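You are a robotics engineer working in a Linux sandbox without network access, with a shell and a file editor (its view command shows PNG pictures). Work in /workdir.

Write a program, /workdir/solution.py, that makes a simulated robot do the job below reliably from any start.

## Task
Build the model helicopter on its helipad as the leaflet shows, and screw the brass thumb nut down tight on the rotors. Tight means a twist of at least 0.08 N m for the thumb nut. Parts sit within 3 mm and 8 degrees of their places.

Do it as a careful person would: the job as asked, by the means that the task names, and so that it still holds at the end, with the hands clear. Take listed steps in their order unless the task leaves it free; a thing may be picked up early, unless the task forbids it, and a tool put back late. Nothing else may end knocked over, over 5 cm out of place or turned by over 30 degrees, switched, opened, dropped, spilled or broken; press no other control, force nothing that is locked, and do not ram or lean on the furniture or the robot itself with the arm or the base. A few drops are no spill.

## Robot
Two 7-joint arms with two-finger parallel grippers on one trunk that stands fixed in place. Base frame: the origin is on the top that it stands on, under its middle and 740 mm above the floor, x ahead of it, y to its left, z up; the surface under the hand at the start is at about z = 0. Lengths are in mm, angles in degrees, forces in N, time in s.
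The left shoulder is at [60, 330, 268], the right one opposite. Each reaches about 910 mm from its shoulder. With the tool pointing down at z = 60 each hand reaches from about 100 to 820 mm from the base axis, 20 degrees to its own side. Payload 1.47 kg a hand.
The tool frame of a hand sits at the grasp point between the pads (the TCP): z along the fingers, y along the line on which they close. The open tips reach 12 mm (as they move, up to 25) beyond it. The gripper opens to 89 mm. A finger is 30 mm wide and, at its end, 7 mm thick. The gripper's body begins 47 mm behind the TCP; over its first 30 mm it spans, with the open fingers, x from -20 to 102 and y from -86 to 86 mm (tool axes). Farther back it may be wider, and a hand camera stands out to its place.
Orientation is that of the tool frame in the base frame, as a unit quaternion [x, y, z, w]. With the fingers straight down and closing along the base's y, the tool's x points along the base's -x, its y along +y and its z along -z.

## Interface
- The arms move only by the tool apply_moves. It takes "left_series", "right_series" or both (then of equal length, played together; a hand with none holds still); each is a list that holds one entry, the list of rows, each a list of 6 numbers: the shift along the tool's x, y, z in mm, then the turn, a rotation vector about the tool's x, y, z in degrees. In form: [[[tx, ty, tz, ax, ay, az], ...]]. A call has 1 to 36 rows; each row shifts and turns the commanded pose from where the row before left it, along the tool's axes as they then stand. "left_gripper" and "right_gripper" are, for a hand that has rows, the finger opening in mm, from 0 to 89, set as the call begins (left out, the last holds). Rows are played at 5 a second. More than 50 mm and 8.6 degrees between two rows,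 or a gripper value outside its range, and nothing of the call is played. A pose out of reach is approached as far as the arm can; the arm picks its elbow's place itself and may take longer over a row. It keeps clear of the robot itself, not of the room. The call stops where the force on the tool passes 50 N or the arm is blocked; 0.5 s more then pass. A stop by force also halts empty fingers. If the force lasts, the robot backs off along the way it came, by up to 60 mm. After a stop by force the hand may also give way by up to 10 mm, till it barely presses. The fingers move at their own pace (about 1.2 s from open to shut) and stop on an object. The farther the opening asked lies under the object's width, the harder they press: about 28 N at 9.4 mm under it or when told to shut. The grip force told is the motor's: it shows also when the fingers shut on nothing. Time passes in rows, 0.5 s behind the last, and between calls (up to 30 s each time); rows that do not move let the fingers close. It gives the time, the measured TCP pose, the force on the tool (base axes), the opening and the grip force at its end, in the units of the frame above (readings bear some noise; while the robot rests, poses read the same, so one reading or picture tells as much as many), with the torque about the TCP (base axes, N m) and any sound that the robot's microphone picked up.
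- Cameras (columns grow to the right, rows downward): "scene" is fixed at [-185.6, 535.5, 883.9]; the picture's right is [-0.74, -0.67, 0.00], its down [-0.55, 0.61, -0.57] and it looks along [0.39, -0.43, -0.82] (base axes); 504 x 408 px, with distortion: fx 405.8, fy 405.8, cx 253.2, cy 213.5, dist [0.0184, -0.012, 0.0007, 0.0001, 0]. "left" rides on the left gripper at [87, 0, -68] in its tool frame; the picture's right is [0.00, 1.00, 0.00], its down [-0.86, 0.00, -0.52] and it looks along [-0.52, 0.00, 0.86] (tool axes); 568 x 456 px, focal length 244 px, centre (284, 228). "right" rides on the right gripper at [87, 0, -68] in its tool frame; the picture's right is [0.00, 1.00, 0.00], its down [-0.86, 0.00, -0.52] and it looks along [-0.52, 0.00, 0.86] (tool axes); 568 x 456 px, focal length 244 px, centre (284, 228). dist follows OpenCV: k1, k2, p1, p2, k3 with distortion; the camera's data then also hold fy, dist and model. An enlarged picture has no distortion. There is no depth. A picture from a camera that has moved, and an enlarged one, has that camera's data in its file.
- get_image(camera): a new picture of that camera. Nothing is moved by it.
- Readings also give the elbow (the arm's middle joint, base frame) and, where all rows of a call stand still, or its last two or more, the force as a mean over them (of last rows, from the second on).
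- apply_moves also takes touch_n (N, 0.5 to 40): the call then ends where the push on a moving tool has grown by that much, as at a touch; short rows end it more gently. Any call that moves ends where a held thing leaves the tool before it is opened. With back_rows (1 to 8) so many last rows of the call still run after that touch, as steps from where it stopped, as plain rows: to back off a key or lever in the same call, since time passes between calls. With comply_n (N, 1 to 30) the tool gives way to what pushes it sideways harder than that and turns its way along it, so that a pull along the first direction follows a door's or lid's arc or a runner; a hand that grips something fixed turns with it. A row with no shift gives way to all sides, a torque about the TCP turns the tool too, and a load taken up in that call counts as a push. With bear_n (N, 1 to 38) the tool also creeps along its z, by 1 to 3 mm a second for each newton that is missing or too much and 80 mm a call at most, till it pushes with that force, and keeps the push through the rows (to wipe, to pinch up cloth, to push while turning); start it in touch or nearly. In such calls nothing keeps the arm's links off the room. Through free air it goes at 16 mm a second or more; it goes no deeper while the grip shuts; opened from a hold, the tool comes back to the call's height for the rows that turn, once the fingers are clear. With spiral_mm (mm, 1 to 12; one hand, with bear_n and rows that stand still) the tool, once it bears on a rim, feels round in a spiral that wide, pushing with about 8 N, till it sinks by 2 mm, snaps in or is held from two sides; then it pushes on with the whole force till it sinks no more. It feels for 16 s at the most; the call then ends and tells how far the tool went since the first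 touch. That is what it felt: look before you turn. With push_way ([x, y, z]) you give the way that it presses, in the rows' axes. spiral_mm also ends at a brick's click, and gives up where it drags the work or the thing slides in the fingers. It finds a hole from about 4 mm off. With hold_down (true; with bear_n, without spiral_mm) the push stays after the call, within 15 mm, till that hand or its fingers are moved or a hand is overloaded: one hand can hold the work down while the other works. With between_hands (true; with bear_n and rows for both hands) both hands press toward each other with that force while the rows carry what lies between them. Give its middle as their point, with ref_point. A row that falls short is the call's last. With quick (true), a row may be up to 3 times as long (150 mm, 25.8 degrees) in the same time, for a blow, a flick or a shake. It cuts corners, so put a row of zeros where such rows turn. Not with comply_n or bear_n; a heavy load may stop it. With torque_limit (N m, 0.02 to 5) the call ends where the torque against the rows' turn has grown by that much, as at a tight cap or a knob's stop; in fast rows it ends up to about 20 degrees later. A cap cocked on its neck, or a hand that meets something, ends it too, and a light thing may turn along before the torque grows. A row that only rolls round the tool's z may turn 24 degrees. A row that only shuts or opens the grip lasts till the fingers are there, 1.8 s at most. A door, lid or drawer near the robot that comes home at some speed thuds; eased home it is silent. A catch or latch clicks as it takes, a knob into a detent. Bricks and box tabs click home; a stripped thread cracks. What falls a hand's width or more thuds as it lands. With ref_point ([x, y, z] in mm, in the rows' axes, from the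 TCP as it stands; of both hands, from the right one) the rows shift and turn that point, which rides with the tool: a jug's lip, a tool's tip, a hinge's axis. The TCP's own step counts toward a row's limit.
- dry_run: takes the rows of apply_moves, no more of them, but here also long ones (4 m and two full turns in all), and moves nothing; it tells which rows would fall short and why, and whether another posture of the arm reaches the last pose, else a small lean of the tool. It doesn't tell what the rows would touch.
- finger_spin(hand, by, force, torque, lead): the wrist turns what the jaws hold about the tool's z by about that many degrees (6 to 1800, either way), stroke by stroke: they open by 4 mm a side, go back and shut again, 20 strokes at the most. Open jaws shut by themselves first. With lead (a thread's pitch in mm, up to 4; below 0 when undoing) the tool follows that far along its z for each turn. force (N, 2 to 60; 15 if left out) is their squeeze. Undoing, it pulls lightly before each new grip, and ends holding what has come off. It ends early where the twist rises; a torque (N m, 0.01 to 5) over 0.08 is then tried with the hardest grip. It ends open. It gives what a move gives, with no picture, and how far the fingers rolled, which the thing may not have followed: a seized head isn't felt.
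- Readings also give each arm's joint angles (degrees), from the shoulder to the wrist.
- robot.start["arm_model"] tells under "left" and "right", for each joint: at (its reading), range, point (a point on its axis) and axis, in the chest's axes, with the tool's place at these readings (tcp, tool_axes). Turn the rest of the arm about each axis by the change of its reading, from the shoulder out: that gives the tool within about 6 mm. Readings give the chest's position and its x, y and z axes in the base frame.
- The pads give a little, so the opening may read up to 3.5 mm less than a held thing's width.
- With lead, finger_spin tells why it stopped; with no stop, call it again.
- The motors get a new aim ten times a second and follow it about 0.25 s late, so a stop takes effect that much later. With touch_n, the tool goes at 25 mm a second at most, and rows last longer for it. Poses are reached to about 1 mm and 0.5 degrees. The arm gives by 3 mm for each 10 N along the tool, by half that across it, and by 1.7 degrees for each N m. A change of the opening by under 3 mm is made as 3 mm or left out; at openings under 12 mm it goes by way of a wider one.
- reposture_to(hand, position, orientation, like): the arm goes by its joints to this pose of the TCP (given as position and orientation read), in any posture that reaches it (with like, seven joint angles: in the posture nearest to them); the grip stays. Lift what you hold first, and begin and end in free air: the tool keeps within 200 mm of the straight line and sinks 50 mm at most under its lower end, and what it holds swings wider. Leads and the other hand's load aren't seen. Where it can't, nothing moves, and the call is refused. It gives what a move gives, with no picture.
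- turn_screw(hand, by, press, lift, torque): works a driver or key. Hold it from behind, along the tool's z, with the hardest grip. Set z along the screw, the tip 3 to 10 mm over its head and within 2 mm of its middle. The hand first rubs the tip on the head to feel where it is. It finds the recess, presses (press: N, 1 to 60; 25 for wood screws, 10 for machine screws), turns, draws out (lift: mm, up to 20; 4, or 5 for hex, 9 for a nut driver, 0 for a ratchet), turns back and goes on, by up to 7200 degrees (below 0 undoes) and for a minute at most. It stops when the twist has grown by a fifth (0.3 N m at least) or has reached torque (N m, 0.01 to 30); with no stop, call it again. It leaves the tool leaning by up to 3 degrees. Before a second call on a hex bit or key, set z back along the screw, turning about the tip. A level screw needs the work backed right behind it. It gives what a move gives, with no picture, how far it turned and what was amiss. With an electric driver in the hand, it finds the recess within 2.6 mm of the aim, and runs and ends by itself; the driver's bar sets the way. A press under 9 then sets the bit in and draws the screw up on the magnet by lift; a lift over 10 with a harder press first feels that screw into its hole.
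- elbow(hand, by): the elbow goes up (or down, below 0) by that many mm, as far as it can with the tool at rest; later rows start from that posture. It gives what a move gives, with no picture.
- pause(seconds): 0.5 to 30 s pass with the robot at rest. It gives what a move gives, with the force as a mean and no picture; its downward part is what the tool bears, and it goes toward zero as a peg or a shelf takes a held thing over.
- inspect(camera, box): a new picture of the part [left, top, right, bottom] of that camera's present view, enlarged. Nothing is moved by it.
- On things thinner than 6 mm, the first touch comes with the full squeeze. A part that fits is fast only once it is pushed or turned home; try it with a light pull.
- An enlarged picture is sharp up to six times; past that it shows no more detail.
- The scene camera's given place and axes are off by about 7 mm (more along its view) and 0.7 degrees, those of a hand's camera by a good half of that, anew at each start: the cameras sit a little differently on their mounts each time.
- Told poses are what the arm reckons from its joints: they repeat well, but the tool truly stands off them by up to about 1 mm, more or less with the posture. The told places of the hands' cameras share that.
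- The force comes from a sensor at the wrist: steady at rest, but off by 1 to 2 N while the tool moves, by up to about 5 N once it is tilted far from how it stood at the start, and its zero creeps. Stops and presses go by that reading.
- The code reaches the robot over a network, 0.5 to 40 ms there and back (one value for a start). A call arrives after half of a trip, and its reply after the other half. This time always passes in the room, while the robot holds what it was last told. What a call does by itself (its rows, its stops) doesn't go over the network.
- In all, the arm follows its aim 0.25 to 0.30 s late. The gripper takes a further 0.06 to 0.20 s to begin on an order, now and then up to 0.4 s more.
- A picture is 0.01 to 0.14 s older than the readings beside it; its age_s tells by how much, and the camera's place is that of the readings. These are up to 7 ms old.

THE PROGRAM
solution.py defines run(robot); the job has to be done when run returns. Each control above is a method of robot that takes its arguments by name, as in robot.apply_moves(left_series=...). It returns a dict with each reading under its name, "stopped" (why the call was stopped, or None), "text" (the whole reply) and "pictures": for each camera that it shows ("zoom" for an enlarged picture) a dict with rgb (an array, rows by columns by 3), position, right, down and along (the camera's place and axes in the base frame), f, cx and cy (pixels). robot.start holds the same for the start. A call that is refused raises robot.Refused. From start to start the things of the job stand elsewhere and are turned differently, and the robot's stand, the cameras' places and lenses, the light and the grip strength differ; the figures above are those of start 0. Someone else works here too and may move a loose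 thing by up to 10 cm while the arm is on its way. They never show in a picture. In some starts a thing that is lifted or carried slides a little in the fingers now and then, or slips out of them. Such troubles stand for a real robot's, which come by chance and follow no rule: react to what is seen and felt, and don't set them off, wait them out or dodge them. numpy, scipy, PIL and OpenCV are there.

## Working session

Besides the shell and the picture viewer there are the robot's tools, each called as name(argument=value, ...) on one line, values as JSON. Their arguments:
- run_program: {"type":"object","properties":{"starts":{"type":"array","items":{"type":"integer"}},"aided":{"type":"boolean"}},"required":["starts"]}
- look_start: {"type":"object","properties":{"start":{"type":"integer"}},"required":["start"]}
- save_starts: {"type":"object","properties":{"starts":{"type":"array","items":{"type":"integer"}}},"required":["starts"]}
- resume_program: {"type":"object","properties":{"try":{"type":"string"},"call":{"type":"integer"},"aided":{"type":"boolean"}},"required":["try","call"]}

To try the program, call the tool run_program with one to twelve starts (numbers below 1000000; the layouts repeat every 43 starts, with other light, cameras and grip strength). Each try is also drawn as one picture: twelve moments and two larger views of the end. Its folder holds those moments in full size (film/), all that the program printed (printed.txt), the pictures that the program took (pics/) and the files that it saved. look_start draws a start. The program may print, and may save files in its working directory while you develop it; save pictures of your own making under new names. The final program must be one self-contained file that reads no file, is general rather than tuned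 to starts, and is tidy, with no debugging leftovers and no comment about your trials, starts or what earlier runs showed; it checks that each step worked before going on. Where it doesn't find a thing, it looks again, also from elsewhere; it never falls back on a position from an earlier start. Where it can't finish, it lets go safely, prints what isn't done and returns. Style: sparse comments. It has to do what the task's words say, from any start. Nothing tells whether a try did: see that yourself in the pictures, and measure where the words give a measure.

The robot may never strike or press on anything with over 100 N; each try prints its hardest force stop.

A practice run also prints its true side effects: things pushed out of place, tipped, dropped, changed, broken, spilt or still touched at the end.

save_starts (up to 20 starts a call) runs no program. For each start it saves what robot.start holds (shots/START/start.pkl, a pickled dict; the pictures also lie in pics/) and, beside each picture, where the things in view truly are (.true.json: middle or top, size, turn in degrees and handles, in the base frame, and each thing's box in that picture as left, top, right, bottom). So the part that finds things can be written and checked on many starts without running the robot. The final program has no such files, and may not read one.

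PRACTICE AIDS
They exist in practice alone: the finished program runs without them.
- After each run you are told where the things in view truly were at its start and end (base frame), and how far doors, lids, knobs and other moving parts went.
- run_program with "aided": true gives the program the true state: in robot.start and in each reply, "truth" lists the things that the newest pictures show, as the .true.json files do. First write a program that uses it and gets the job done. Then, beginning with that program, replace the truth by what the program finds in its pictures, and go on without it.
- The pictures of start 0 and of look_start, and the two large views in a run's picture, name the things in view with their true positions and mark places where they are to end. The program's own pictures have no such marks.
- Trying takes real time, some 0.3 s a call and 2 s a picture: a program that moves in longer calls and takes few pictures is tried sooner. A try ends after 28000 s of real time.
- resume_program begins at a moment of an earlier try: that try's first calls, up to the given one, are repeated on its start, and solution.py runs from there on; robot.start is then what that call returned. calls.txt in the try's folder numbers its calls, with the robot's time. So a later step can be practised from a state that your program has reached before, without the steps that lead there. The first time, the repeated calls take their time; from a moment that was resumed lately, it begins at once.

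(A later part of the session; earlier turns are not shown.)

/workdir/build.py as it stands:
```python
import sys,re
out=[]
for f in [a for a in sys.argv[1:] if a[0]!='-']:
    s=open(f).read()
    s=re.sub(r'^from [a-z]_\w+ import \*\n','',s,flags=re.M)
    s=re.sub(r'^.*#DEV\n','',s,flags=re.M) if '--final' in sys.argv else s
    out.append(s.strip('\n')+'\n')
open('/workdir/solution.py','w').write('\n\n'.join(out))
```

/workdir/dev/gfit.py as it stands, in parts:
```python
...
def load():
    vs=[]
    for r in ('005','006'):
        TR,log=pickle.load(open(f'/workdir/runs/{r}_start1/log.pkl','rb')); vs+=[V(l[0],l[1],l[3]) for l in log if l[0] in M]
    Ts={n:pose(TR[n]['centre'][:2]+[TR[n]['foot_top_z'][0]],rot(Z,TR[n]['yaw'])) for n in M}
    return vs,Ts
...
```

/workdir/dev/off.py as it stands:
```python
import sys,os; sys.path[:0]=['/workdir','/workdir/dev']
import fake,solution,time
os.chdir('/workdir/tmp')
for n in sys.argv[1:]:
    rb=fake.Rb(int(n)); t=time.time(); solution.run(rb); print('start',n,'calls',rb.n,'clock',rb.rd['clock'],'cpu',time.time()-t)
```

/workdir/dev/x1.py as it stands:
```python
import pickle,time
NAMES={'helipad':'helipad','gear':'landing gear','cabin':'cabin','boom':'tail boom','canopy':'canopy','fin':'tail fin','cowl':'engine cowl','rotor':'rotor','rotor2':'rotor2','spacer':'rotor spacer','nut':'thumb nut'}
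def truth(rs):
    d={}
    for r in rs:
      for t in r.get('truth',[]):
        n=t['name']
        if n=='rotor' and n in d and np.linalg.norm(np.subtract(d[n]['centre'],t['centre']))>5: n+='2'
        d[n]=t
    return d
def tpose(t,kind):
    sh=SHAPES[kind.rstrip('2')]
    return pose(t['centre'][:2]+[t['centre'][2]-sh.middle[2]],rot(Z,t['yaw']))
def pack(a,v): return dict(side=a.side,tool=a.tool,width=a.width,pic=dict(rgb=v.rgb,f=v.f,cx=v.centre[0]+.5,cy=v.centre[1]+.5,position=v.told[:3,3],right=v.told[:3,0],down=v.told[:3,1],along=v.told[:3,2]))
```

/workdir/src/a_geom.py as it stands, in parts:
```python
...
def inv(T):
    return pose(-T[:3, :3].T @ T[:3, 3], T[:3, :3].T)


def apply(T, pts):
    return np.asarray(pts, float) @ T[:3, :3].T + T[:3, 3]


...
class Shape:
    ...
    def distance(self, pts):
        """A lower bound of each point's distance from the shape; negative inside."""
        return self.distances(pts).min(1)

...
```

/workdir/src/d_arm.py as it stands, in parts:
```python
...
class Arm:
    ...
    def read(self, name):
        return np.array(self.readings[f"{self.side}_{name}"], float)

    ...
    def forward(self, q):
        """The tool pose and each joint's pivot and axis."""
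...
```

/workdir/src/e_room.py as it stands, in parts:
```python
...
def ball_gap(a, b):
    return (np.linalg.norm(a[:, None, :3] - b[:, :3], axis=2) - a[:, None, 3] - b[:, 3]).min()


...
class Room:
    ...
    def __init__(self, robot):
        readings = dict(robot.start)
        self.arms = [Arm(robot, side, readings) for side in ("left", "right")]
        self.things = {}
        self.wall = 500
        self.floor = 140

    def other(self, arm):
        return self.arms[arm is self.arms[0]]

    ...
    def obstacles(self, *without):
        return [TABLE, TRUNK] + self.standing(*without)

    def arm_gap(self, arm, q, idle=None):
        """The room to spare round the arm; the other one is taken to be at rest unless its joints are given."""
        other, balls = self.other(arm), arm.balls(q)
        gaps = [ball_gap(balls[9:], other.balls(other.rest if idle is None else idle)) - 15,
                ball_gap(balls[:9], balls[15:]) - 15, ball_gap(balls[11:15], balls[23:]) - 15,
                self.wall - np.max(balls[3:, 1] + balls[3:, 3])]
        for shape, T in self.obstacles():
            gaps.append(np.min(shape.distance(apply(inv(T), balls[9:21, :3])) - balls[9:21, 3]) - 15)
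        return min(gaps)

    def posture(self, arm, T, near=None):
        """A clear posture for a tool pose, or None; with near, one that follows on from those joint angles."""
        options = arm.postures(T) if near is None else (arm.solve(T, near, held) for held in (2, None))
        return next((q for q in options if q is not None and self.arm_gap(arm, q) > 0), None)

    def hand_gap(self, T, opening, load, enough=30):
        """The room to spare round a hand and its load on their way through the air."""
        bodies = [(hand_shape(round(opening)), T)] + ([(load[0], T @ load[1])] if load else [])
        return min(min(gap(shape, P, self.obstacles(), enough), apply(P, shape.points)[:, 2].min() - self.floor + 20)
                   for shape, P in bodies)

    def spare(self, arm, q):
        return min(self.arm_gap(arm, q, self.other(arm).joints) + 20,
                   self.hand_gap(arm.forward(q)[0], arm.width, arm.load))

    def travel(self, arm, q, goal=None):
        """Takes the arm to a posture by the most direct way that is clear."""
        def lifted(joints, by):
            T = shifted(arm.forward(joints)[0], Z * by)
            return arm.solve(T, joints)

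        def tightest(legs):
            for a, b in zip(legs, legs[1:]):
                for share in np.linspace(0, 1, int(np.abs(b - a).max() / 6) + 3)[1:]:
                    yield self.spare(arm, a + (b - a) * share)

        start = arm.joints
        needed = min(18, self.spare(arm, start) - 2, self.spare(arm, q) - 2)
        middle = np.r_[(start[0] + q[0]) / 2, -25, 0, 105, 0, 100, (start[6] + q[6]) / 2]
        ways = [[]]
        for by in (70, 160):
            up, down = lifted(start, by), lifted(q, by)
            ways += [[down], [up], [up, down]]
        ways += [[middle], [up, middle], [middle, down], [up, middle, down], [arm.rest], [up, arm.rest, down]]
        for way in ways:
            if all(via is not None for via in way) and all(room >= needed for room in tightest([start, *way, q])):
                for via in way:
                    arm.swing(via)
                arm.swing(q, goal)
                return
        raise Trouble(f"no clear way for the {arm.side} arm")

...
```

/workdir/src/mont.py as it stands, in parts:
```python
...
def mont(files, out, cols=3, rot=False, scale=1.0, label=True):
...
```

run_program(starts=[5,10,3], aided=true)

```text
start 5: the program ran to its end; ended at 115 s after 97 calls; force stops 0; side effects: none; picture: runs/023_start5/film.png
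truly, at the start (base frame, mm): helipad middle [267.0, 18.0, 37.0], turned -90.0 degrees; landing gear middle [216.0, 285.0, 16.0], turned -76.0 degrees; cabin middle [316.0, 320.0, 63.0], turned -90.0 degrees; canopy middle [246.0, -257.0, 21.0], turned 164.0 degrees; tail boom middle [419.0, 356.0, 20.0], turned 177.0 degrees; tail fin middle [295.0, -398.0, 6.0], turned 173.0 degrees; engine cowl middle [454.0, -22.0, 16.0], turned 124.0 degrees; rotor middle [381.0, 63.0, 15.0], turned -84.0 degrees; rotor middle [389.0, -199.0, 15.0], turned -100.0 degrees; rotor spacer middle [178.0, -16.0, 7.0], turned -79.0 degrees; thumb nut middle [481.0, -259.0, 10.0], turned 55.0 degrees; helicopter leaflet middle [600.0, 0.0, 133.0], turned -91.0 degrees; helicopter project board middle [335.0, 18.0, 6.0], turned -90.0 degrees
truly, at the end (base frame, mm): helipad middle [267.0, 18.0, 37.0], turned -90.0 degrees; landing gear middle [216.0, 285.0, 16.0], turned -76.0 degrees; cabin middle [316.0, 320.0, 63.0], turned -90.0 degrees; canopy middle [246.0, -257.0, 21.0], turned 164.0 degrees; tail boom middle [419.0, 356.0, 20.0], turned 177.0 degrees; tail fin middle [295.0, -398.0, 6.0], turned 173.0 degrees; engine cowl middle [454.0, -22.0, 16.0], turned 124.0 degrees; rotor middle [381.0, 63.0, 15.0], turned -84.0 degrees; rotor middle [389.0, -199.0, 15.0], turned -100.0 degrees; rotor spacer middle [178.0, -16.0, 7.0], turned -79.0 degrees; thumb nut middle [481.0, -259.0, 10.0], turned 55.0 degrees; tray middle [210.0, -760.0, 15.0], turned -90.0 degrees; helicopter project board middle [335.0, 18.0, 6.0], turned -90.0 degrees
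clock 13.3
clock 50.5
boom left [ 11. -33.  -0. 162. -18.  44.  68.] 52 cpu 0.1
boom left [-14. -32.   0. 158.  14.  57.  69.] 55 cpu 0.1
cabin left [ -9. -43.   1. 155.  13.  70.  77.] 56 cpu 0.1
cabin left [  2. -31.  -0. 146.   0.  77.   2.] 58 cpu 0.1
gear left [ 12. -54.   1. 166.   3.  80.  11.] 59 cpu 0.1
gear left [ 65. -47. -42. 156. 158. -58. -47.] 66 cpu 0.2
rotor left [ 35. -10.   0. 141.  14.  43. 116.] 71 cpu 0.1
rotor left [ 37.   2.  -1. 124.   8.  64.  32.] 74 cpu 0.1
spacer left [ 64. -11.   1. 140.  13.  56.  57.] 76 cpu 0.0
spacer left [ 66. -23.   4. 155.   9.  37. 153.] 79 cpu 0.1
cowl left [ 45.  18.  -1. 104.   1.  58. 134.] 82 cpu 0.1
cowl left [41. 24.  1. 93. -1. 75. -2.] 86 cpu 0.1
rotor2 left [58. 27.  2. 91. -1. 62. 14.] 87 cpu 0.0
rotor2 left [  61.   28.    1.   91.  -13.   56. -111.] 90 cpu 0.1
canopy left [  61.   45.    2.   62.   12.   80. -121.] 92 cpu 0.1
canopy left [  62.   19.    4.  108.   -9.   42. -153.] 94 cpu 0.1
nut left [  36.   51.   34.   62.  -32.   63. -156.] 98 cpu 0.1
nut left [ 52.  57.   2.  42.  -2.  81. -36.] 102 cpu 0.1
fin right [-51. -60.  33. 168.  30.  70. -44.] 111 cpu 0.2
fin right [-60. -57.  33. 166.  42.  71.  78.] 115 cpu 0.1

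start 10: the program ran to its end; ended at 102 s after 90 calls; force stops 0; side effects: none; picture: runs/023_start10/film.png
truly, at the start (base frame, mm): helipad middle [166.0, -7.0, 37.0], turned -105.0 degrees; landing gear middle [245.0, 273.0, 16.0], turned 18.0 degrees; cabin middle [212.0, 385.0, 63.0], turned 21.0 degrees; canopy middle [186.0, -203.0, 21.0], turned -92.0 degrees; tail boom middle [392.0, 270.0, 23.0], turned -92.0 degrees; engine cowl middle [339.0, -159.0, 16.0], turned -5.0 degrees; rotor middle [450.0, 42.0, 11.0], turned -94.0 degrees; rotor middle [396.0, -311.0, 15.0], turned 44.0 degrees; rotor spacer middle [334.0, 162.0, 14.0], turned -178.0 degrees; thumb nut middle [279.0, -344.0, 15.0], turned 57.0 degrees; helicopter leaflet middle [559.0, 13.0, 133.0], turned -91.0 degrees; helicopter project board middle [288.0, 12.0, 6.0], turned -92.0 degrees
truly, at the end (base frame, mm): helipad middle [166.0, -7.0, 37.0], turned -105.0 degrees; landing gear middle [245.0, 273.0, 16.0], turned 18.0 degrees; cabin middle [212.0, 385.0, 63.0], turned 21.0 degrees; canopy middle [186.0, -203.0, 21.0], turned -92.0 degrees; tail boom middle [392.0, 270.0, 23.0], turned -92.0 degrees; engine cowl middle [339.0, -159.0, 16.0], turned -5.0 degrees; rotor middle [450.0, 42.0, 11.0], turned -94.0 degrees; rotor middle [396.0, -311.0, 15.0], turned 44.0 degrees; rotor spacer middle [334.0, 162.0, 14.0], turned -178.0 degrees; thumb nut middle [279.0, -344.0, 15.0], turned 57.0 degrees; helicopter project board middle [288.0, 12.0, 6.0], turned -92.0 degrees
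clock 13.7
clock 52.1
cabin left [  6. -63.   1. 167.   1.  77.  51.] 55 cpu 0.1
cabin left [-36. -64.  -0. 163.  10.  88.  53.] 56 cpu 0.1
gear left [-14. -68.  35. 168.  33.  78.  84.] 61 cpu 0.1
gear left [ 22. -45.   0. 162.  -4.  74. -21.] 64 cpu 0.1
boom left [ 21. -35.   0. 160.  -0.  55. -24.] 65 cpu 0.1
boom left [  9. -11.   0. 137.   2.  67.   8.] 66 cpu 0.1
spacer left [ 27. -15.   0. 142.   6.  64.  24.] 68 cpu 0.1
spacer left [ 38. -18.   0. 145. -11.  61. -46.] 71 cpu 0.1
rotor left [ 37.   4.  -3. 124.   0.  52. -56.] 73 cpu 0.0
rotor left [ 34.   3.  -2. 127.  14.  45. 113.] 79 cpu 0.1
cowl left [ 57.  14.   1. 113.   9.  44. 142.] 81 cpu 0.0
cowl left [56. 26.  1. 91. 10. 70. 52.] 84 cpu 0.1
canopy left [ 70.  20.   2. 100.  12.  64.  66.] 86 cpu 0.1
canopy left [ 76.  28.   2.  87.  -4.  77. -11.] 89 cpu 0.1
fin left [ 75.  11.   6. 119.   2.  35. -12.] 91 cpu 0.1
fin left [74. 33. -1. 81.  6. 77. 26.] 93 cpu 0.1
rotor2 left [64. 55. -1. 45.  1. 80. 18.] 94 cpu 0.1
rotor2 left [  65.   57.    3.   43.  -14.   76. -111.] 98 cpu 0.1
nut left [  77.   54.   -1.   48.  -11.   75. -101.] 99 cpu 0.1
nut left [73. 49.  1. 55. -0. 76. 28.] 102 cpu 0.1

start 3: the program crashed; ended at 3 s after 1 calls; force stops 0; side effects: none; picture: runs/023_start3/film.png
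truly, at the start (base frame, mm): helipad middle [191.0, 150.0, 34.0], turned -32.0 degrees; landing gear middle [350.0, 343.0, 16.0], turned 60.0 degrees; cabin middle [337.0, 507.0, 63.0], turned -75.0 degrees; canopy middle [227.0, -191.0, 21.0], turned 128.0 degrees; tail boom middle [428.0, 477.0, 22.0], turned 88.0 degrees; tail fin middle [267.0, 4.0, 25.0], turned -170.0 degrees; engine cowl middle [489.0, -118.0, 13.0], turned -24.0 degrees; rotor middle [400.0, 175.0, 15.0], turned -90.0 degrees; rotor middle [473.0, 71.0, 15.0], turned 87.0 degrees; rotor spacer middle [484.0, 371.0, 9.0], turned -4.0 degrees; thumb nut middle [339.0, -74.0, 15.0], turned 138.0 degrees; helicopter leaflet middle [604.0, 150.0, 133.0], turned -90.0 degrees; helicopter project board middle [335.0, 155.0, 6.0], turned -90.0 degrees
truly, at the end (base frame, mm): helipad middle [191.0, 150.0, 34.0], turned -32.0 degrees; landing gear middle [350.0, 343.0, 16.0], turned 60.0 degrees; cabin middle [337.0, 507.0, 63.0], turned -75.0 degrees; canopy middle [227.0, -191.0, 21.0], turned 128.0 degrees; tail boom middle [428.0, 477.0, 22.0], turned 88.0 degrees; tail fin middle [267.0, 4.0, 25.0], turned -170.0 degrees; engine cowl middle [489.0, -118.0, 13.0], turned -24.0 degrees; rotor middle [400.0, 175.0, 15.0], turned -90.0 degrees; rotor middle [473.0, 71.0, 15.0], turned 87.0 degrees; rotor spacer middle [484.0, 371.0, 9.0], turned -4.0 degrees; thumb nut middle [339.0, -74.0, 15.0], turned 138.0 degrees
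Traceback (most recent call last):
  File "solution.py", line 781, in run
    T=sighting(np.array([320,s*170,0.]),470,0,15); room.go(a,T,room.posture(a,T))
                                                   ~~~~~~~^^^^^^^^^^^^^^^^^^^^^^^
  File "solution.py", line 721, in go
    self.travel(arm, q, T)
    ~~~~~~~~~~~^^^^^^^^^^^
  File "solution.py", line 713, in travel
    raise Trouble(f"no clear way for the {arm.side} arm")
<run_path>.Trouble: no clear way for the left arm
```

```bash
cd /workdir; ls runs | tail -4
```

```text
022_start5
023_start10
023_start3
023_start5
```

```bash
cd /workdir && python3 - <<'E'
s=open('src/e_room.py').read()
a=s.index('    def arm_gap'); b=s.index('    def posture')
s=s[:a]+'''    def arm_gaps(self, arm, q, idle):
        """The room to spare between the arm and the idle arm, itself, the wall and the things."""
        balls = arm.balls(q)
        centres, radii = balls[9:21, :3], balls[9:21, 3]
        return np.array([ball_gap(balls[9:], self.other(arm).balls(idle)), ball_gap(balls[:9], balls[15:]),
                         ball_gap(balls[11:15], balls[23:]), self.wall - np.max(balls[3:, 1] + balls[3:, 3]),
                         min(np.min(shape.distance(apply(inv(T), centres)) - radii) for shape, T in self.obstacles())])

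'''+s[b:]
s=s.replace('''        return next((q for q in options if q is not None and self.arm_gap(arm, q) > 0), None)''','''        idle = self.other(arm).rest
        return next((q for q in options if q is not None and self.arm_gaps(arm, q, idle).min() > 15), None)''')
s=s.replace('''        return min(self.arm_gap(arm, q, self.other(arm).joints) + 20,
                   self.hand_gap(arm.forward(q)[0], arm.width, arm.load))''','''        return np.r_[self.arm_gaps(arm, q, self.other(arm).joints), self.hand_gap(arm.forward(q)[0], arm.width, arm.load)]''')
s=s.replace("needed = min(18, self.spare(arm, start) - 2, self.spare(arm, q) - 2)","needed = np.min([(12, 10, 10, 8, 12, 18), self.spare(arm, start) - 4, self.spare(arm, q) - 4], 0)")
s=s.replace("all(room >= needed for room in tightest([start, *way, q]))","all(np.all(r >= needed) for r in tightest([start, *way, q]))")
s=s.replace("self.wall = 500","self.wall = max(510, np.max(self.arms[0].balls(self.arms[0].joints) @ (0, 1, 0, 1)) + 10)")
open('src/e_room.py','w').write(s)
E
python3 build.py src/a_geom.py src/b_models.py src/c_vision.py src/d_arm.py src/e_room.py dev/x1.py t4.py && python3 dev/off.py 0 1 2 3 4 7 8 9 11 2>&1 | grep -v "cpu 0"; python3 - <<'E'
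import pickle,sys
sys.path.insert(0,'src')
from mont import mont
log=pickle.load(open('runs/023_start5/log.pkl','rb'))
mont([p['pic']['rgb'][:,:,::-1] for p in log['pano']],'tmp/a.png',1,scale=.85)
E
```

```text
clock 14.416795167497023
clock 48.171614833778
start 0 calls 47 clock 95.67107730046467 cpu 2.1465001106262207
clock 13.278518943178033
clock 52.478702311867075
start 1 calls 58 clock 125.17649802135334 cpu 2.796450614929199
clock 13.189099194196402
clock 52.091043029243316
start 2 calls 44 clock 94.32462223150122 cpu 1.8703861236572266
clock 19.31907796400129
clock 53.46955870353191
start 3 calls 42 clock 91.45761512193562 cpu 1.7971932888031006
clock 18.867503023655786
clock 52.703224890610386
start 4 calls 42 clock 92.49391487992361 cpu 1.684950351715088
clock 13.069031898014993
clock 52.17743714946835
start 7 calls 45 clock 98.84183611732148 cpu 1.8796987533569336
clock 13.40689012793689
clock 51.69690845113852
start 8 calls 50 clock 103.05393400651289 cpu 2.2142016887664795
clock 13.113248881119727
clock 51.657359722242425
start 9 calls 46 clock 95.7180610390941 cpu 1.9403331279754639
clock 13.110941990843664
clock 50.52484256141304
start 11 calls 43 clock 93.95226126647212 cpu 1.8626718521118164
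```

View /workdir/tmp/a.png

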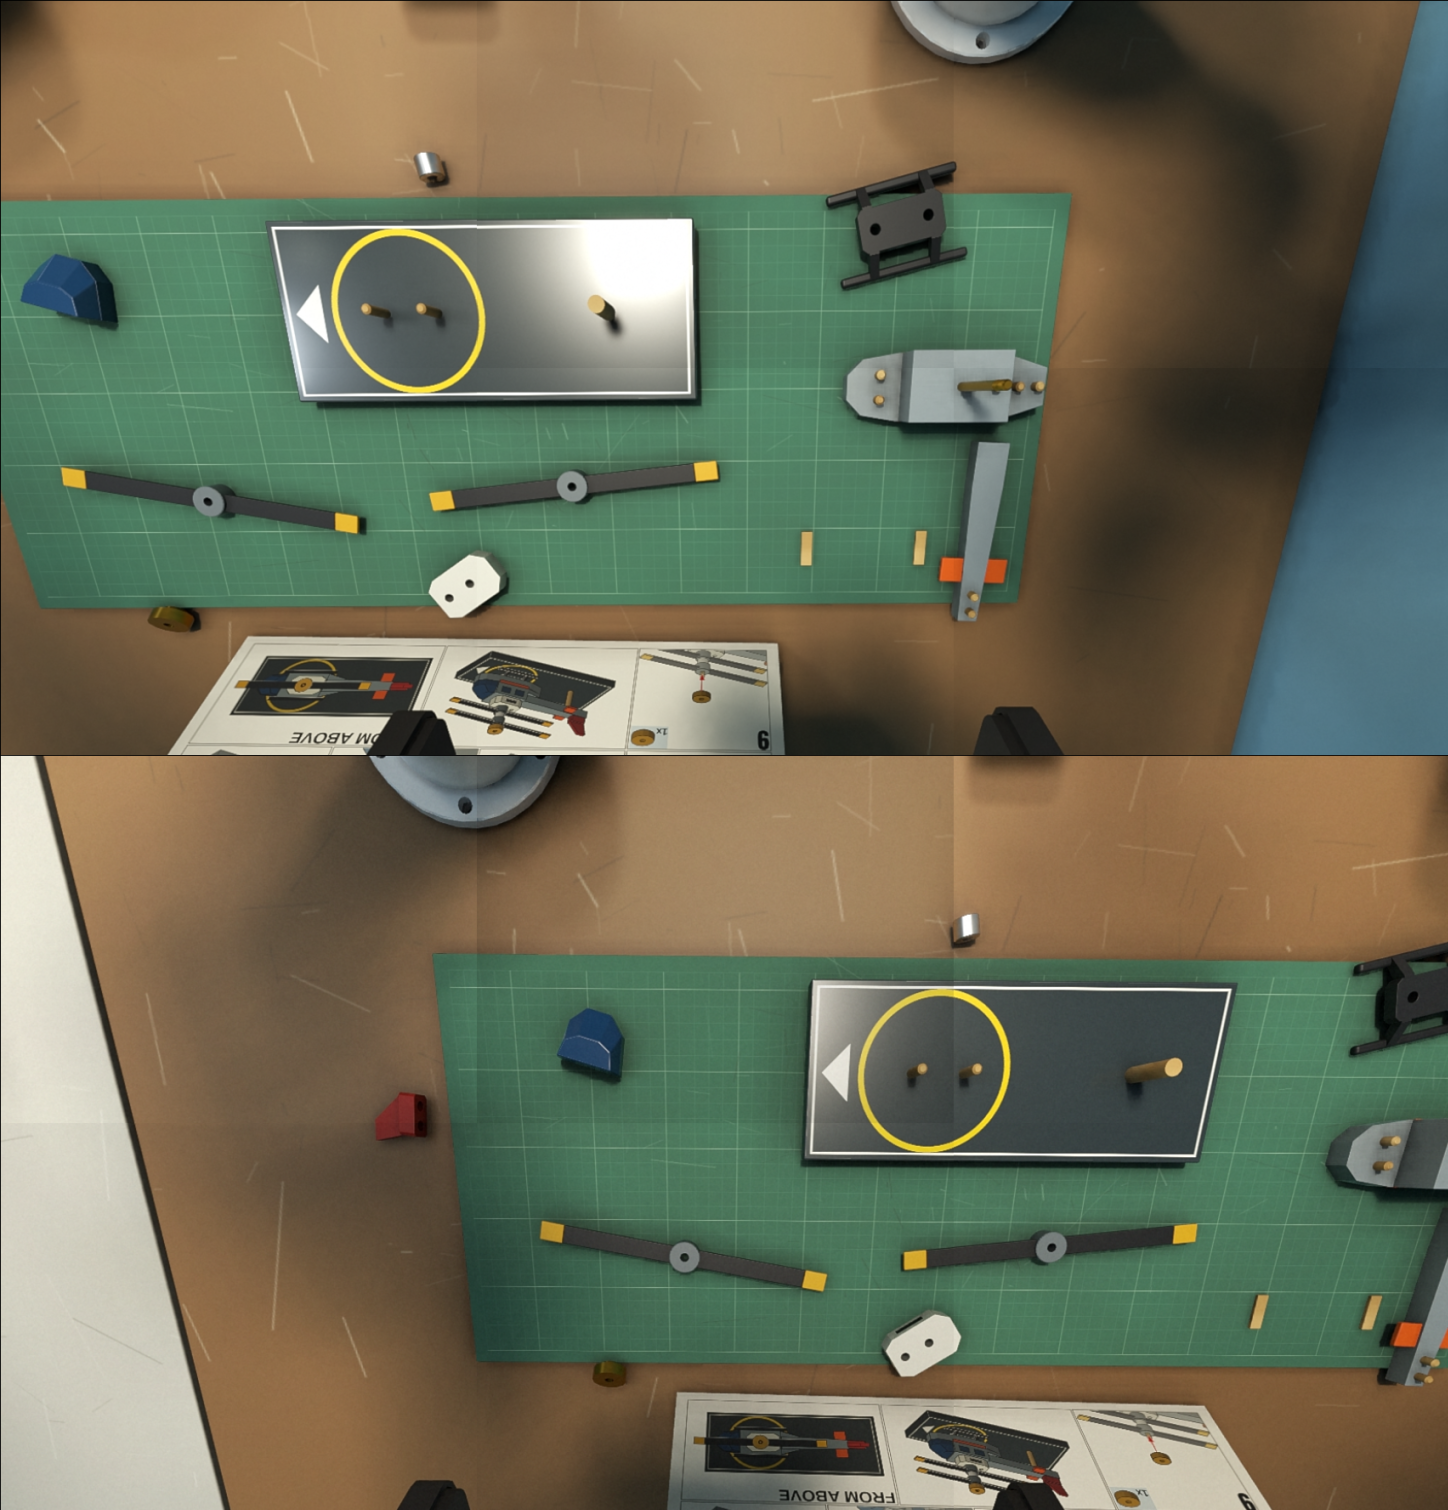

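```bash
cd /workdir && sed -i "/print('clock'/d; /print(k,a.side/d" t4.py && python3 build.py src/a_geom.py src/b_models.py src/c_vision.py src/d_arm.py src/e_room.py dev/x1.py t4.py
```

```text
(no output)
```

run_program(starts=[0,1,2,3,4,6,7,8,9,11], aided=true)

```text
start 0: the program ran to its end; ended at 100 s after 91 calls; force stops 0; side effects: none; picture: runs/024_start0/film.png
truly, at the start (base frame, mm): helipad middle [203.0, 125.0, 37.0], turned -91.0 degrees; landing gear middle [213.0, 336.0, 16.0], turned 76.0 degrees; cabin middle [189.0, 463.0, 63.0], turned 128.0 degrees; canopy middle [205.0, -138.0, 21.0], turned -66.0 degrees; tail boom middle [357.0, 382.0, 22.0], turned 59.0 degrees; tail fin middle [183.0, -291.0, 14.0], turned 79.0 degrees; engine cowl middle [264.0, -84.0, 16.0], turned 87.0 degrees; rotor middle [328.0, 106.0, 15.0], turned -108.0 degrees; rotor middle [314.0, -235.0, 15.0], turned 0.0 degrees; rotor spacer middle [296.0, 251.0, 14.0], turned 71.0 degrees; thumb nut middle [268.0, -154.0, 15.0], turned 39.0 degrees; helicopter leaflet middle [536.0, 74.0, 133.0], turned -89.0 degrees; helicopter project board middle [271.0, 123.0, 6.0], turned -91.0 degrees
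truly, at the end (base frame, mm): helipad middle [203.0, 125.0, 37.0], turned -91.0 degrees; landing gear middle [213.0, 336.0, 16.0], turned 76.0 degrees; cabin middle [189.0, 463.0, 63.0], turned 128.0 degrees; canopy middle [205.0, -138.0, 21.0], turned -66.0 degrees; tail boom middle [357.0, 382.0, 22.0], turned 59.0 degrees; tail fin middle [183.0, -291.0, 14.0], turned 79.0 degrees; engine cowl middle [264.0, -84.0, 16.0], turned 87.0 degrees; rotor middle [328.0, 106.0, 15.0], turned -108.0 degrees; rotor middle [314.0, -235.0, 15.0], turned 0.0 degrees; rotor spacer middle [296.0, 251.0, 14.0], turned 71.0 degrees; thumb nut middle [268.0, -154.0, 15.0], turned 39.0 degrees; tray middle [160.0, -660.0, 15.0], turned -90.0 degrees; helicopter project board middle [271.0, 123.0, 6.0], turned -91.0 degrees

start 1: the program ran to its end; ended at 134 s after 101 calls; force stops 0; side effects: none; picture: runs/024_start1/film.png
truly, at the start (base frame, mm): helipad middle [217.0, 5.0, 37.0], turned -90.0 degrees; landing gear middle [334.0, 117.0, 16.0], turned -136.0 degrees; cabin middle [265.0, 307.0, 63.0], turned -90.0 degrees; canopy middle [228.0, -342.0, 21.0], turned -113.0 degrees; tail boom middle [352.0, 297.0, 20.0], turned 86.0 degrees; tail fin middle [270.0, -395.0, 17.0], turned -12.0 degrees; engine cowl middle [281.0, -185.0, 16.0], turned -104.0 degrees; rotor middle [420.0, 55.0, 15.0], turned -84.0 degrees; rotor middle [350.0, -235.0, 15.0], turned -90.0 degrees; rotor spacer middle [183.0, 319.0, 14.0], turned 176.0 degrees; thumb nut middle [287.0, -287.0, 15.0], turned 158.0 degrees; helicopter leaflet middle [555.0, 5.0, 133.0], turned -90.0 degrees; helicopter project board middle [285.0, 5.0, 6.0], turned -90.0 degrees
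truly, at the end (base frame, mm): helipad middle [217.0, 5.0, 37.0], turned -90.0 degrees; landing gear middle [334.0, 117.0, 16.0], turned -136.0 degrees; cabin middle [265.0, 307.0, 63.0], turned -90.0 degrees; canopy middle [228.0, -342.0, 21.0], turned -113.0 degrees; tail boom middle [352.0, 297.0, 20.0], turned 86.0 degrees; tail fin middle [270.0, -395.0, 17.0], turned -12.0 degrees; engine cowl middle [281.0, -185.0, 16.0], turned -104.0 degrees; rotor middle [420.0, 55.0, 15.0], turned -84.0 degrees; rotor middle [350.0, -235.0, 15.0], turned -90.0 degrees; rotor spacer middle [183.0, 319.0, 14.0], turned 176.0 degrees; thumb nut middle [287.0, -287.0, 15.0], turned 158.0 degrees; helicopter project board middle [285.0, 5.0, 6.0], turned -90.0 degrees; tray middle [160.0, -760.0, 15.0], turned -90.0 degrees

start 2: the program ran to its end; ended at 109 s after 87 calls; force stops 0; side effects: none; picture: runs/024_start2/film.png
truly, at the start (base frame, mm): helipad middle [232.0, -57.0, 37.0], turned 104.0 degrees; landing gear middle [402.0, 193.0, 16.0], turned -46.0 degrees; cabin middle [281.0, 211.0, 63.0], turned -84.0 degrees; canopy middle [200.0, -283.0, 21.0], turned 161.0 degrees; tail boom middle [438.0, 330.0, 20.0], turned -61.0 degrees; tail fin middle [257.0, -431.0, 19.0], turned 89.0 degrees; engine cowl middle [327.0, -294.0, 16.0], turned -9.0 degrees; rotor middle [393.0, -7.0, 15.0], turned 82.0 degrees; rotor middle [442.0, -330.0, 15.0], turned -94.0 degrees; rotor spacer middle [225.0, 239.0, 14.0], turned -47.0 degrees; thumb nut middle [302.0, -374.0, 15.0], turned 2.0 degrees; helicopter leaflet middle [598.0, -2.0, 133.0], turned -87.0 degrees; helicopter project board middle [331.0, -35.0, 6.0], turned -90.0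 degrees
truly, at the end (base frame, mm): helipad middle [232.0, -57.0, 37.0], turned 104.0 degrees; landing gear middle [402.0, 193.0, 16.0], turned -46.0 degrees; cabin middle [281.0, 211.0, 63.0], turned -84.0 degrees; canopy middle [200.0, -283.0, 21.0], turned 161.0 degrees; tail boom middle [438.0, 330.0, 20.0], turned -61.0 degrees; tail fin middle [257.0, -431.0, 19.0], turned 89.0 degrees; engine cowl middle [327.0, -294.0, 16.0], turned -9.0 degrees; rotor middle [393.0, -7.0, 15.0], turned 82.0 degrees; rotor middle [442.0, -330.0, 15.0], turned -94.0 degrees; rotor spacer middle [225.0, 239.0, 14.0], turned -47.0 degrees; thumb nut middle [302.0, -374.0, 15.0], turned 2.0 degrees; tray middle [210.0, -810.0, 15.0], turned -90.0 degrees; helicopter project board middle [331.0, -35.0, 6.0], turned -90.0 degrees

start 3: the program ran to its end; ended at 98 s after 85 calls; force stops 0; side effects: none; picture: runs/024_start3/film.png
truly, at the start (base frame, mm): helipad middle [191.0, 150.0, 34.0], turned -32.0 degrees; landing gear middle [350.0, 343.0, 16.0], turned 60.0 degrees; cabin middle [337.0, 507.0, 63.0], turned -75.0 degrees; canopy middle [227.0, -191.0, 21.0], turned 128.0 degrees; tail boom middle [428.0, 477.0, 22.0], turned 88.0 degrees; tail fin middle [267.0, 4.0, 25.0], turned -170.0 degrees; engine cowl middle [489.0, -118.0, 13.0], turned -24.0 degrees; rotor middle [400.0, 175.0, 15.0], turned -90.0 degrees; rotor middle [473.0, 71.0, 15.0], turned 87.0 degrees; rotor spacer middle [484.0, 371.0, 9.0], turned -4.0 degrees; thumb nut middle [339.0, -74.0, 15.0], turned 138.0 degrees; helicopter leaflet middle [604.0, 150.0, 133.0], turned -90.0 degrees; helicopter project board middle [335.0, 155.0, 6.0], turned -90.0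 degrees
truly, at the end (base frame, mm): helipad middle [191.0, 150.0, 34.0], turned -32.0 degrees; landing gear middle [350.0, 343.0, 16.0], turned 60.0 degrees; cabin middle [337.0, 507.0, 63.0], turned -75.0 degrees; canopy middle [227.0, -191.0, 21.0], turned 128.0 degrees; tail boom middle [428.0, 477.0, 22.0], turned 88.0 degrees; tail fin middle [267.0, 4.0, 25.0], turned -170.0 degrees; engine cowl middle [489.0, -118.0, 13.0], turned -24.0 degrees; rotor middle [400.0, 175.0, 15.0], turned -90.0 degrees; rotor middle [473.0, 71.0, 15.0], turned 87.0 degrees; rotor spacer middle [484.0, 371.0, 9.0], turned -4.0 degrees; thumb nut middle [339.0, -74.0, 15.0], turned 138.0 degrees; helicopter project board middle [335.0, 155.0, 6.0], turned -90.0 degrees; tray middle [210.0, -610.0, 15.0], turned -90.0 degrees

start 4: the program ran to its end; ended at 100 s after 84 calls; force stops 0; side effects: none; picture: runs/024_start4/film.png
truly, at the start (base frame, mm): helipad middle [250.0, 115.0, 37.0], turned -113.0 degrees; landing gear middle [287.0, 329.0, 16.0], turned 29.0 degrees; cabin middle [257.0, 482.0, 63.0], turned 151.0 degrees; canopy middle [181.0, -186.0, 17.0], turned 122.0 degrees; tail boom middle [416.0, 469.0, 20.0], turned -162.0 degrees; tail fin middle [274.0, -187.0, 25.0], turned -72.0 degrees; engine cowl middle [431.0, -100.0, 16.0], turned 73.0 degrees; rotor middle [406.0, 170.0, 15.0], turned -84.0 degrees; rotor middle [465.0, -192.0, 15.0], turned -13.0 degrees; rotor spacer middle [413.0, 391.0, 14.0], turned -7.0 degrees; thumb nut middle [465.0, -39.0, 15.0], turned 49.0 degrees; helicopter leaflet middle [598.0, 93.0, 133.0], turned -90.0 degrees; helicopter project board middle [333.0, 124.0, 6.0], turned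 -89.0 degrees
truly, at the end (base frame, mm): helipad middle [250.0, 115.0, 37.0], turned -113.0 degrees; landing gear middle [287.0, 329.0, 16.0], turned 29.0 degrees; cabin middle [257.0, 482.0, 63.0], turned 151.0 degrees; canopy middle [181.0, -186.0, 17.0], turned 122.0 degrees; tail boom middle [416.0, 469.0, 20.0], turned -162.0 degrees; tail fin middle [274.0, -187.0, 25.0], turned -72.0 degrees; engine cowl middle [431.0, -100.0, 16.0], turned 73.0 degrees; rotor middle [406.0, 170.0, 15.0], turned -84.0 degrees; rotor middle [465.0, -192.0, 15.0], turned -13.0 degrees; rotor spacer middle [413.0, 391.0, 14.0], turned -7.0 degrees; thumb nut middle [465.0, -39.0, 15.0], turned 49.0 degrees; helicopter leaflet middle [598.0, 93.0, 133.0], turned -90.0 degrees; helicopter project board middle [333.0, 124.0, 6.0], turned -89.0 degrees

start 6: the program ran to its end; ended at 116 s after 88 calls; force stops 0; side effects: none; picture: runs/024_start6/film.png
truly, at the start (base frame, mm): helipad middle [236.0, -114.0, 37.0], turned -113.0 degrees; landing gear middle [240.0, 113.0, 16.0], turned -90.0 degrees; cabin middle [236.0, 261.0, 63.0], turned -130.0 degrees; canopy middle [275.0, -368.0, 21.0], turned 168.0 degrees; tail boom middle [396.0, 275.0, 21.0], turned 110.0 degrees; tail fin middle [231.0, -507.0, 6.0], turned -2.0 degrees; engine cowl middle [450.0, -339.0, 16.0], turned 153.0 degrees; rotor middle [426.0, -73.0, 15.0], turned -94.0 degrees; rotor middle [392.0, -333.0, 15.0], turned -90.0 degrees; rotor spacer middle [485.0, 19.0, 6.0], turned -132.0 degrees; thumb nut middle [342.0, -443.0, 15.0], turned -26.0 degrees; helicopter leaflet middle [606.0, -54.0, 133.0], turned -90.0 degrees; helicopter project board middle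 [329.0, -92.0, 6.0], turned -90.0 degrees
truly, at the end (base frame, mm): helipad middle [236.0, -114.0, 37.0], turned -113.0 degrees; landing gear middle [240.0, 113.0, 16.0], turned -90.0 degrees; cabin middle [236.0, 261.0, 63.0], turned -130.0 degrees; canopy middle [275.0, -368.0, 21.0], turned 168.0 degrees; tail boom middle [396.0, 275.0, 21.0], turned 110.0 degrees; tail fin middle [231.0, -507.0, 6.0], turned -2.0 degrees; engine cowl middle [450.0, -339.0, 16.0], turned 153.0 degrees; rotor middle [426.0, -73.0, 15.0], turned -94.0 degrees; rotor middle [392.0, -333.0, 15.0], turned -90.0 degrees; rotor spacer middle [485.0, 19.0, 6.0], turned -132.0 degrees; thumb nut middle [342.0, -443.0, 15.0], turned -26.0 degrees; tray middle [210.0, -860.0, 15.0], turned -90.0 degrees

start 7: the program ran to its end; ended at 111 s after 88 calls; force stops 0; side effects: none; picture: runs/024_start7/film.png
truly, at the start (base frame, mm): helipad middle [183.0, -39.0, 35.0], turned 84.0 degrees; landing gear middle [223.0, 172.0, 16.0], turned -86.0 degrees; cabin middle [252.0, 267.0, 63.0], turned 170.0 degrees; canopy middle [301.0, -429.0, 16.0], turned -156.0 degrees; tail boom middle [424.0, 313.0, 20.0], turned -152.0 degrees; tail fin middle [212.0, -367.0, 25.0], turned -40.0 degrees; engine cowl middle [458.0, -268.0, 16.0], turned 73.0 degrees; rotor middle [407.0, -36.0, 15.0], turned -123.0 degrees; rotor middle [406.0, -263.0, 15.0], turned -86.0 degrees; rotor spacer middle [332.0, 112.0, 14.0], turned -143.0 degrees; thumb nut middle [470.0, -191.0, 15.0], turned 174.0 degrees; helicopter project board middle [326.0, -27.0, 6.0], turned -86.0 degrees; helicopter leaflet middle [608.0, -65.0, 133.0], turned -92.0 degrees
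truly, at the end (base frame, mm): helipad middle [183.0, -39.0, 35.0], turned 84.0 degrees; landing gear middle [223.0, 172.0, 16.0], turned -86.0 degrees; cabin middle [252.0, 267.0, 63.0], turned 170.0 degrees; canopy middle [301.0, -429.0, 16.0], turned -156.0 degrees; tail boom middle [424.0, 313.0, 20.0], turned -152.0 degrees; tail fin middle [212.0, -367.0, 25.0], turned -40.0 degrees; engine cowl middle [458.0, -268.0, 16.0], turned 73.0 degrees; rotor middle [407.0, -36.0, 15.0], turned -123.0 degrees; rotor middle [406.0, -263.0, 15.0], turned -86.0 degrees; rotor spacer middle [332.0, 112.0, 14.0], turned -143.0 degrees; thumb nut middle [470.0, -191.0, 15.0], turned 174.0 degrees; tray middle [210.0, -810.0, 15.0], turned -90.0 degrees; helicopter project board middle [326.0, -27.0, 6.0], turned -86.0 degrees

start 8: the program ran to its end; ended at 119 s after 92 calls; force stops 0; side effects: none; picture: runs/024_start8/film.png
truly, at the start (base frame, mm): helipad middle [223.0, -38.0, 37.0], turned -91.0 degrees; landing gear middle [149.0, 245.0, 15.0], turned 159.0 degrees; cabin middle [274.0, 264.0, 63.0], turned -91.0 degrees; canopy middle [188.0, -431.0, 18.0], turned 5.0 degrees; tail boom middle [395.0, 242.0, 21.0], turned 169.0 degrees; tail fin middle [298.0, -446.0, 17.0], turned -99.0 degrees; engine cowl middle [282.0, -280.0, 16.0], turned 64.0 degrees; rotor middle [399.0, -31.0, 15.0], turned 88.0 degrees; rotor middle [354.0, -279.0, 15.0], turned -91.0 degrees; rotor spacer middle [405.0, 118.0, 14.0], turned 32.0 degrees; thumb nut middle [391.0, -317.0, 15.0], turned 5.0 degrees; helicopter leaflet middle [555.0, -28.0, 133.0], turned -91.0 degrees; helicopter project board middle [291.0, -38.0, 6.0], turned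 -91.0 degrees
truly, at the end (base frame, mm): helipad middle [223.0, -38.0, 37.0], turned -91.0 degrees; landing gear middle [149.0, 245.0, 15.0], turned 159.0 degrees; cabin middle [274.0, 264.0, 63.0], turned -91.0 degrees; canopy middle [188.0, -431.0, 18.0], turned 5.0 degrees; tail boom middle [395.0, 242.0, 21.0], turned 169.0 degrees; tail fin middle [298.0, -446.0, 17.0], turned -99.0 degrees; engine cowl middle [282.0, -280.0, 16.0], turned 64.0 degrees; rotor middle [399.0, -31.0, 15.0], turned 88.0 degrees; rotor middle [354.0, -279.0, 15.0], turned -91.0 degrees; rotor spacer middle [405.0, 118.0, 14.0], turned 32.0 degrees; thumb nut middle [391.0, -317.0, 15.0], turned 5.0 degrees; tray middle [160.0, -810.0, 15.0], turned -90.0 degrees; helicopter project board middle [291.0, -38.0, 6.0], turned -91.0 degrees

start 9: the program ran to its end; ended at 105 s after 89 calls; force stops 0; side effects: none; picture: runs/024_start9/film.png
truly, at the start (base frame, mm): helipad middle [258.0, -50.0, 37.0], turned -89.0 degrees; landing gear middle [186.0, 226.0, 16.0], turned -176.0 degrees; cabin middle [232.0, 328.0, 63.0], turned 140.0 degrees; canopy middle [253.0, -237.0, 21.0], turned -72.0 degrees; tail boom middle [361.0, 309.0, 20.0], turned 98.0 degrees; tail fin middle [217.0, -321.0, 25.0], turned -171.0 degrees; engine cowl middle [422.0, -219.0, 16.0], turned -63.0 degrees; rotor middle [421.0, 17.0, 15.0], turned 91.0 degrees; rotor middle [321.0, -393.0, 15.0], turned -165.0 degrees; rotor spacer middle [319.0, 117.0, 14.0], turned -78.0 degrees; thumb nut middle [349.0, -50.0, 15.0], turned 78.0 degrees; helicopter project board middle [326.0, -49.0, 6.0], turned -89.0 degrees; helicopter leaflet middle [599.0, -29.0, 133.0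], turned -93.0 degrees
truly, at the end (base frame, mm): helipad middle [258.0, -50.0, 37.0], turned -89.0 degrees; landing gear middle [186.0, 226.0, 16.0], turned -176.0 degrees; cabin middle [232.0, 328.0, 63.0], turned 140.0 degrees; canopy middle [253.0, -237.0, 21.0], turned -72.0 degrees; tail boom middle [361.0, 309.0, 20.0], turned 98.0 degrees; tail fin middle [217.0, -321.0, 25.0], turned -171.0 degrees; engine cowl middle [422.0, -219.0, 16.0], turned -63.0 degrees; rotor middle [421.0, 17.0, 15.0], turned 91.0 degrees; rotor middle [321.0, -393.0, 15.0], turned -165.0 degrees; rotor spacer middle [319.0, 117.0, 14.0], turned -78.0 degrees; thumb nut middle [349.0, -50.0, 15.0], turned 78.0 degrees; helicopter project board middle [326.0, -49.0, 6.0], turned -89.0 degrees

start 11: the program ran to its end; ended at 99 s after 86 calls; force stops 0; side effects: none; picture: runs/024_start11/film.png
truly, at the start (base frame, mm): helipad middle [267.0, -45.0, 37.0], turned -90.0 degrees; landing gear middle [205.0, 165.0, 16.0], turned 36.0 degrees; cabin middle [306.0, 322.0, 63.0], turned -60.0 degrees; canopy middle [231.0, -238.0, 21.0], turned -119.0 degrees; tail boom middle [469.0, 287.0, 20.0], turned 143.0 degrees; tail fin middle [286.0, -230.0, 25.0], turned -3.0 degrees; engine cowl middle [454.0, -300.0, 16.0], turned 102.0 degrees; rotor middle [389.0, -50.0, 15.0], turned 78.0 degrees; rotor middle [400.0, -285.0, 15.0], turned -90.0 degrees; rotor spacer middle [383.0, 197.0, 14.0], turned 81.0 degrees; thumb nut middle [336.0, -277.0, 15.0], turned -107.0 degrees; helicopter project board middle [335.0, -45.0, 6.0], turned -90.0 degrees; helicopter leaflet middle [604.0, -38.0, 133.0], turned -87.0 degrees
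truly, at the end (base frame, mm): helipad middle [267.0, -45.0, 37.0], turned -90.0 degrees; landing gear middle [205.0, 165.0, 16.0], turned 36.0 degrees; cabin middle [306.0, 322.0, 63.0], turned -60.0 degrees; canopy middle [231.0, -238.0, 21.0], turned -119.0 degrees; tail boom middle [469.0, 287.0, 20.0], turned 143.0 degrees; tail fin middle [286.0, -230.0, 25.0], turned -3.0 degrees; engine cowl middle [454.0, -300.0, 16.0], turned 102.0 degrees; rotor middle [389.0, -50.0, 15.0], turned 78.0 degrees; rotor middle [400.0, -285.0, 15.0], turned -90.0 degrees; rotor spacer middle [383.0, 197.0, 14.0], turned 81.0 degrees; thumb nut middle [336.0, -277.0, 15.0], turned -107.0 degrees; helicopter leaflet middle [604.0, -38.0, 133.0], turned -87.0 degrees; helicopter project board middle [335.0, -45.0, 6.0], turned -90.0 degrees
```

```bash
cd /workdir; ls runs | tail -12
```

```text
023_start3
023_start5
024_start0
024_start1
024_start11
024_start2
024_start3
024_start4
024_start6
024_start7
024_start8
024_start9
```

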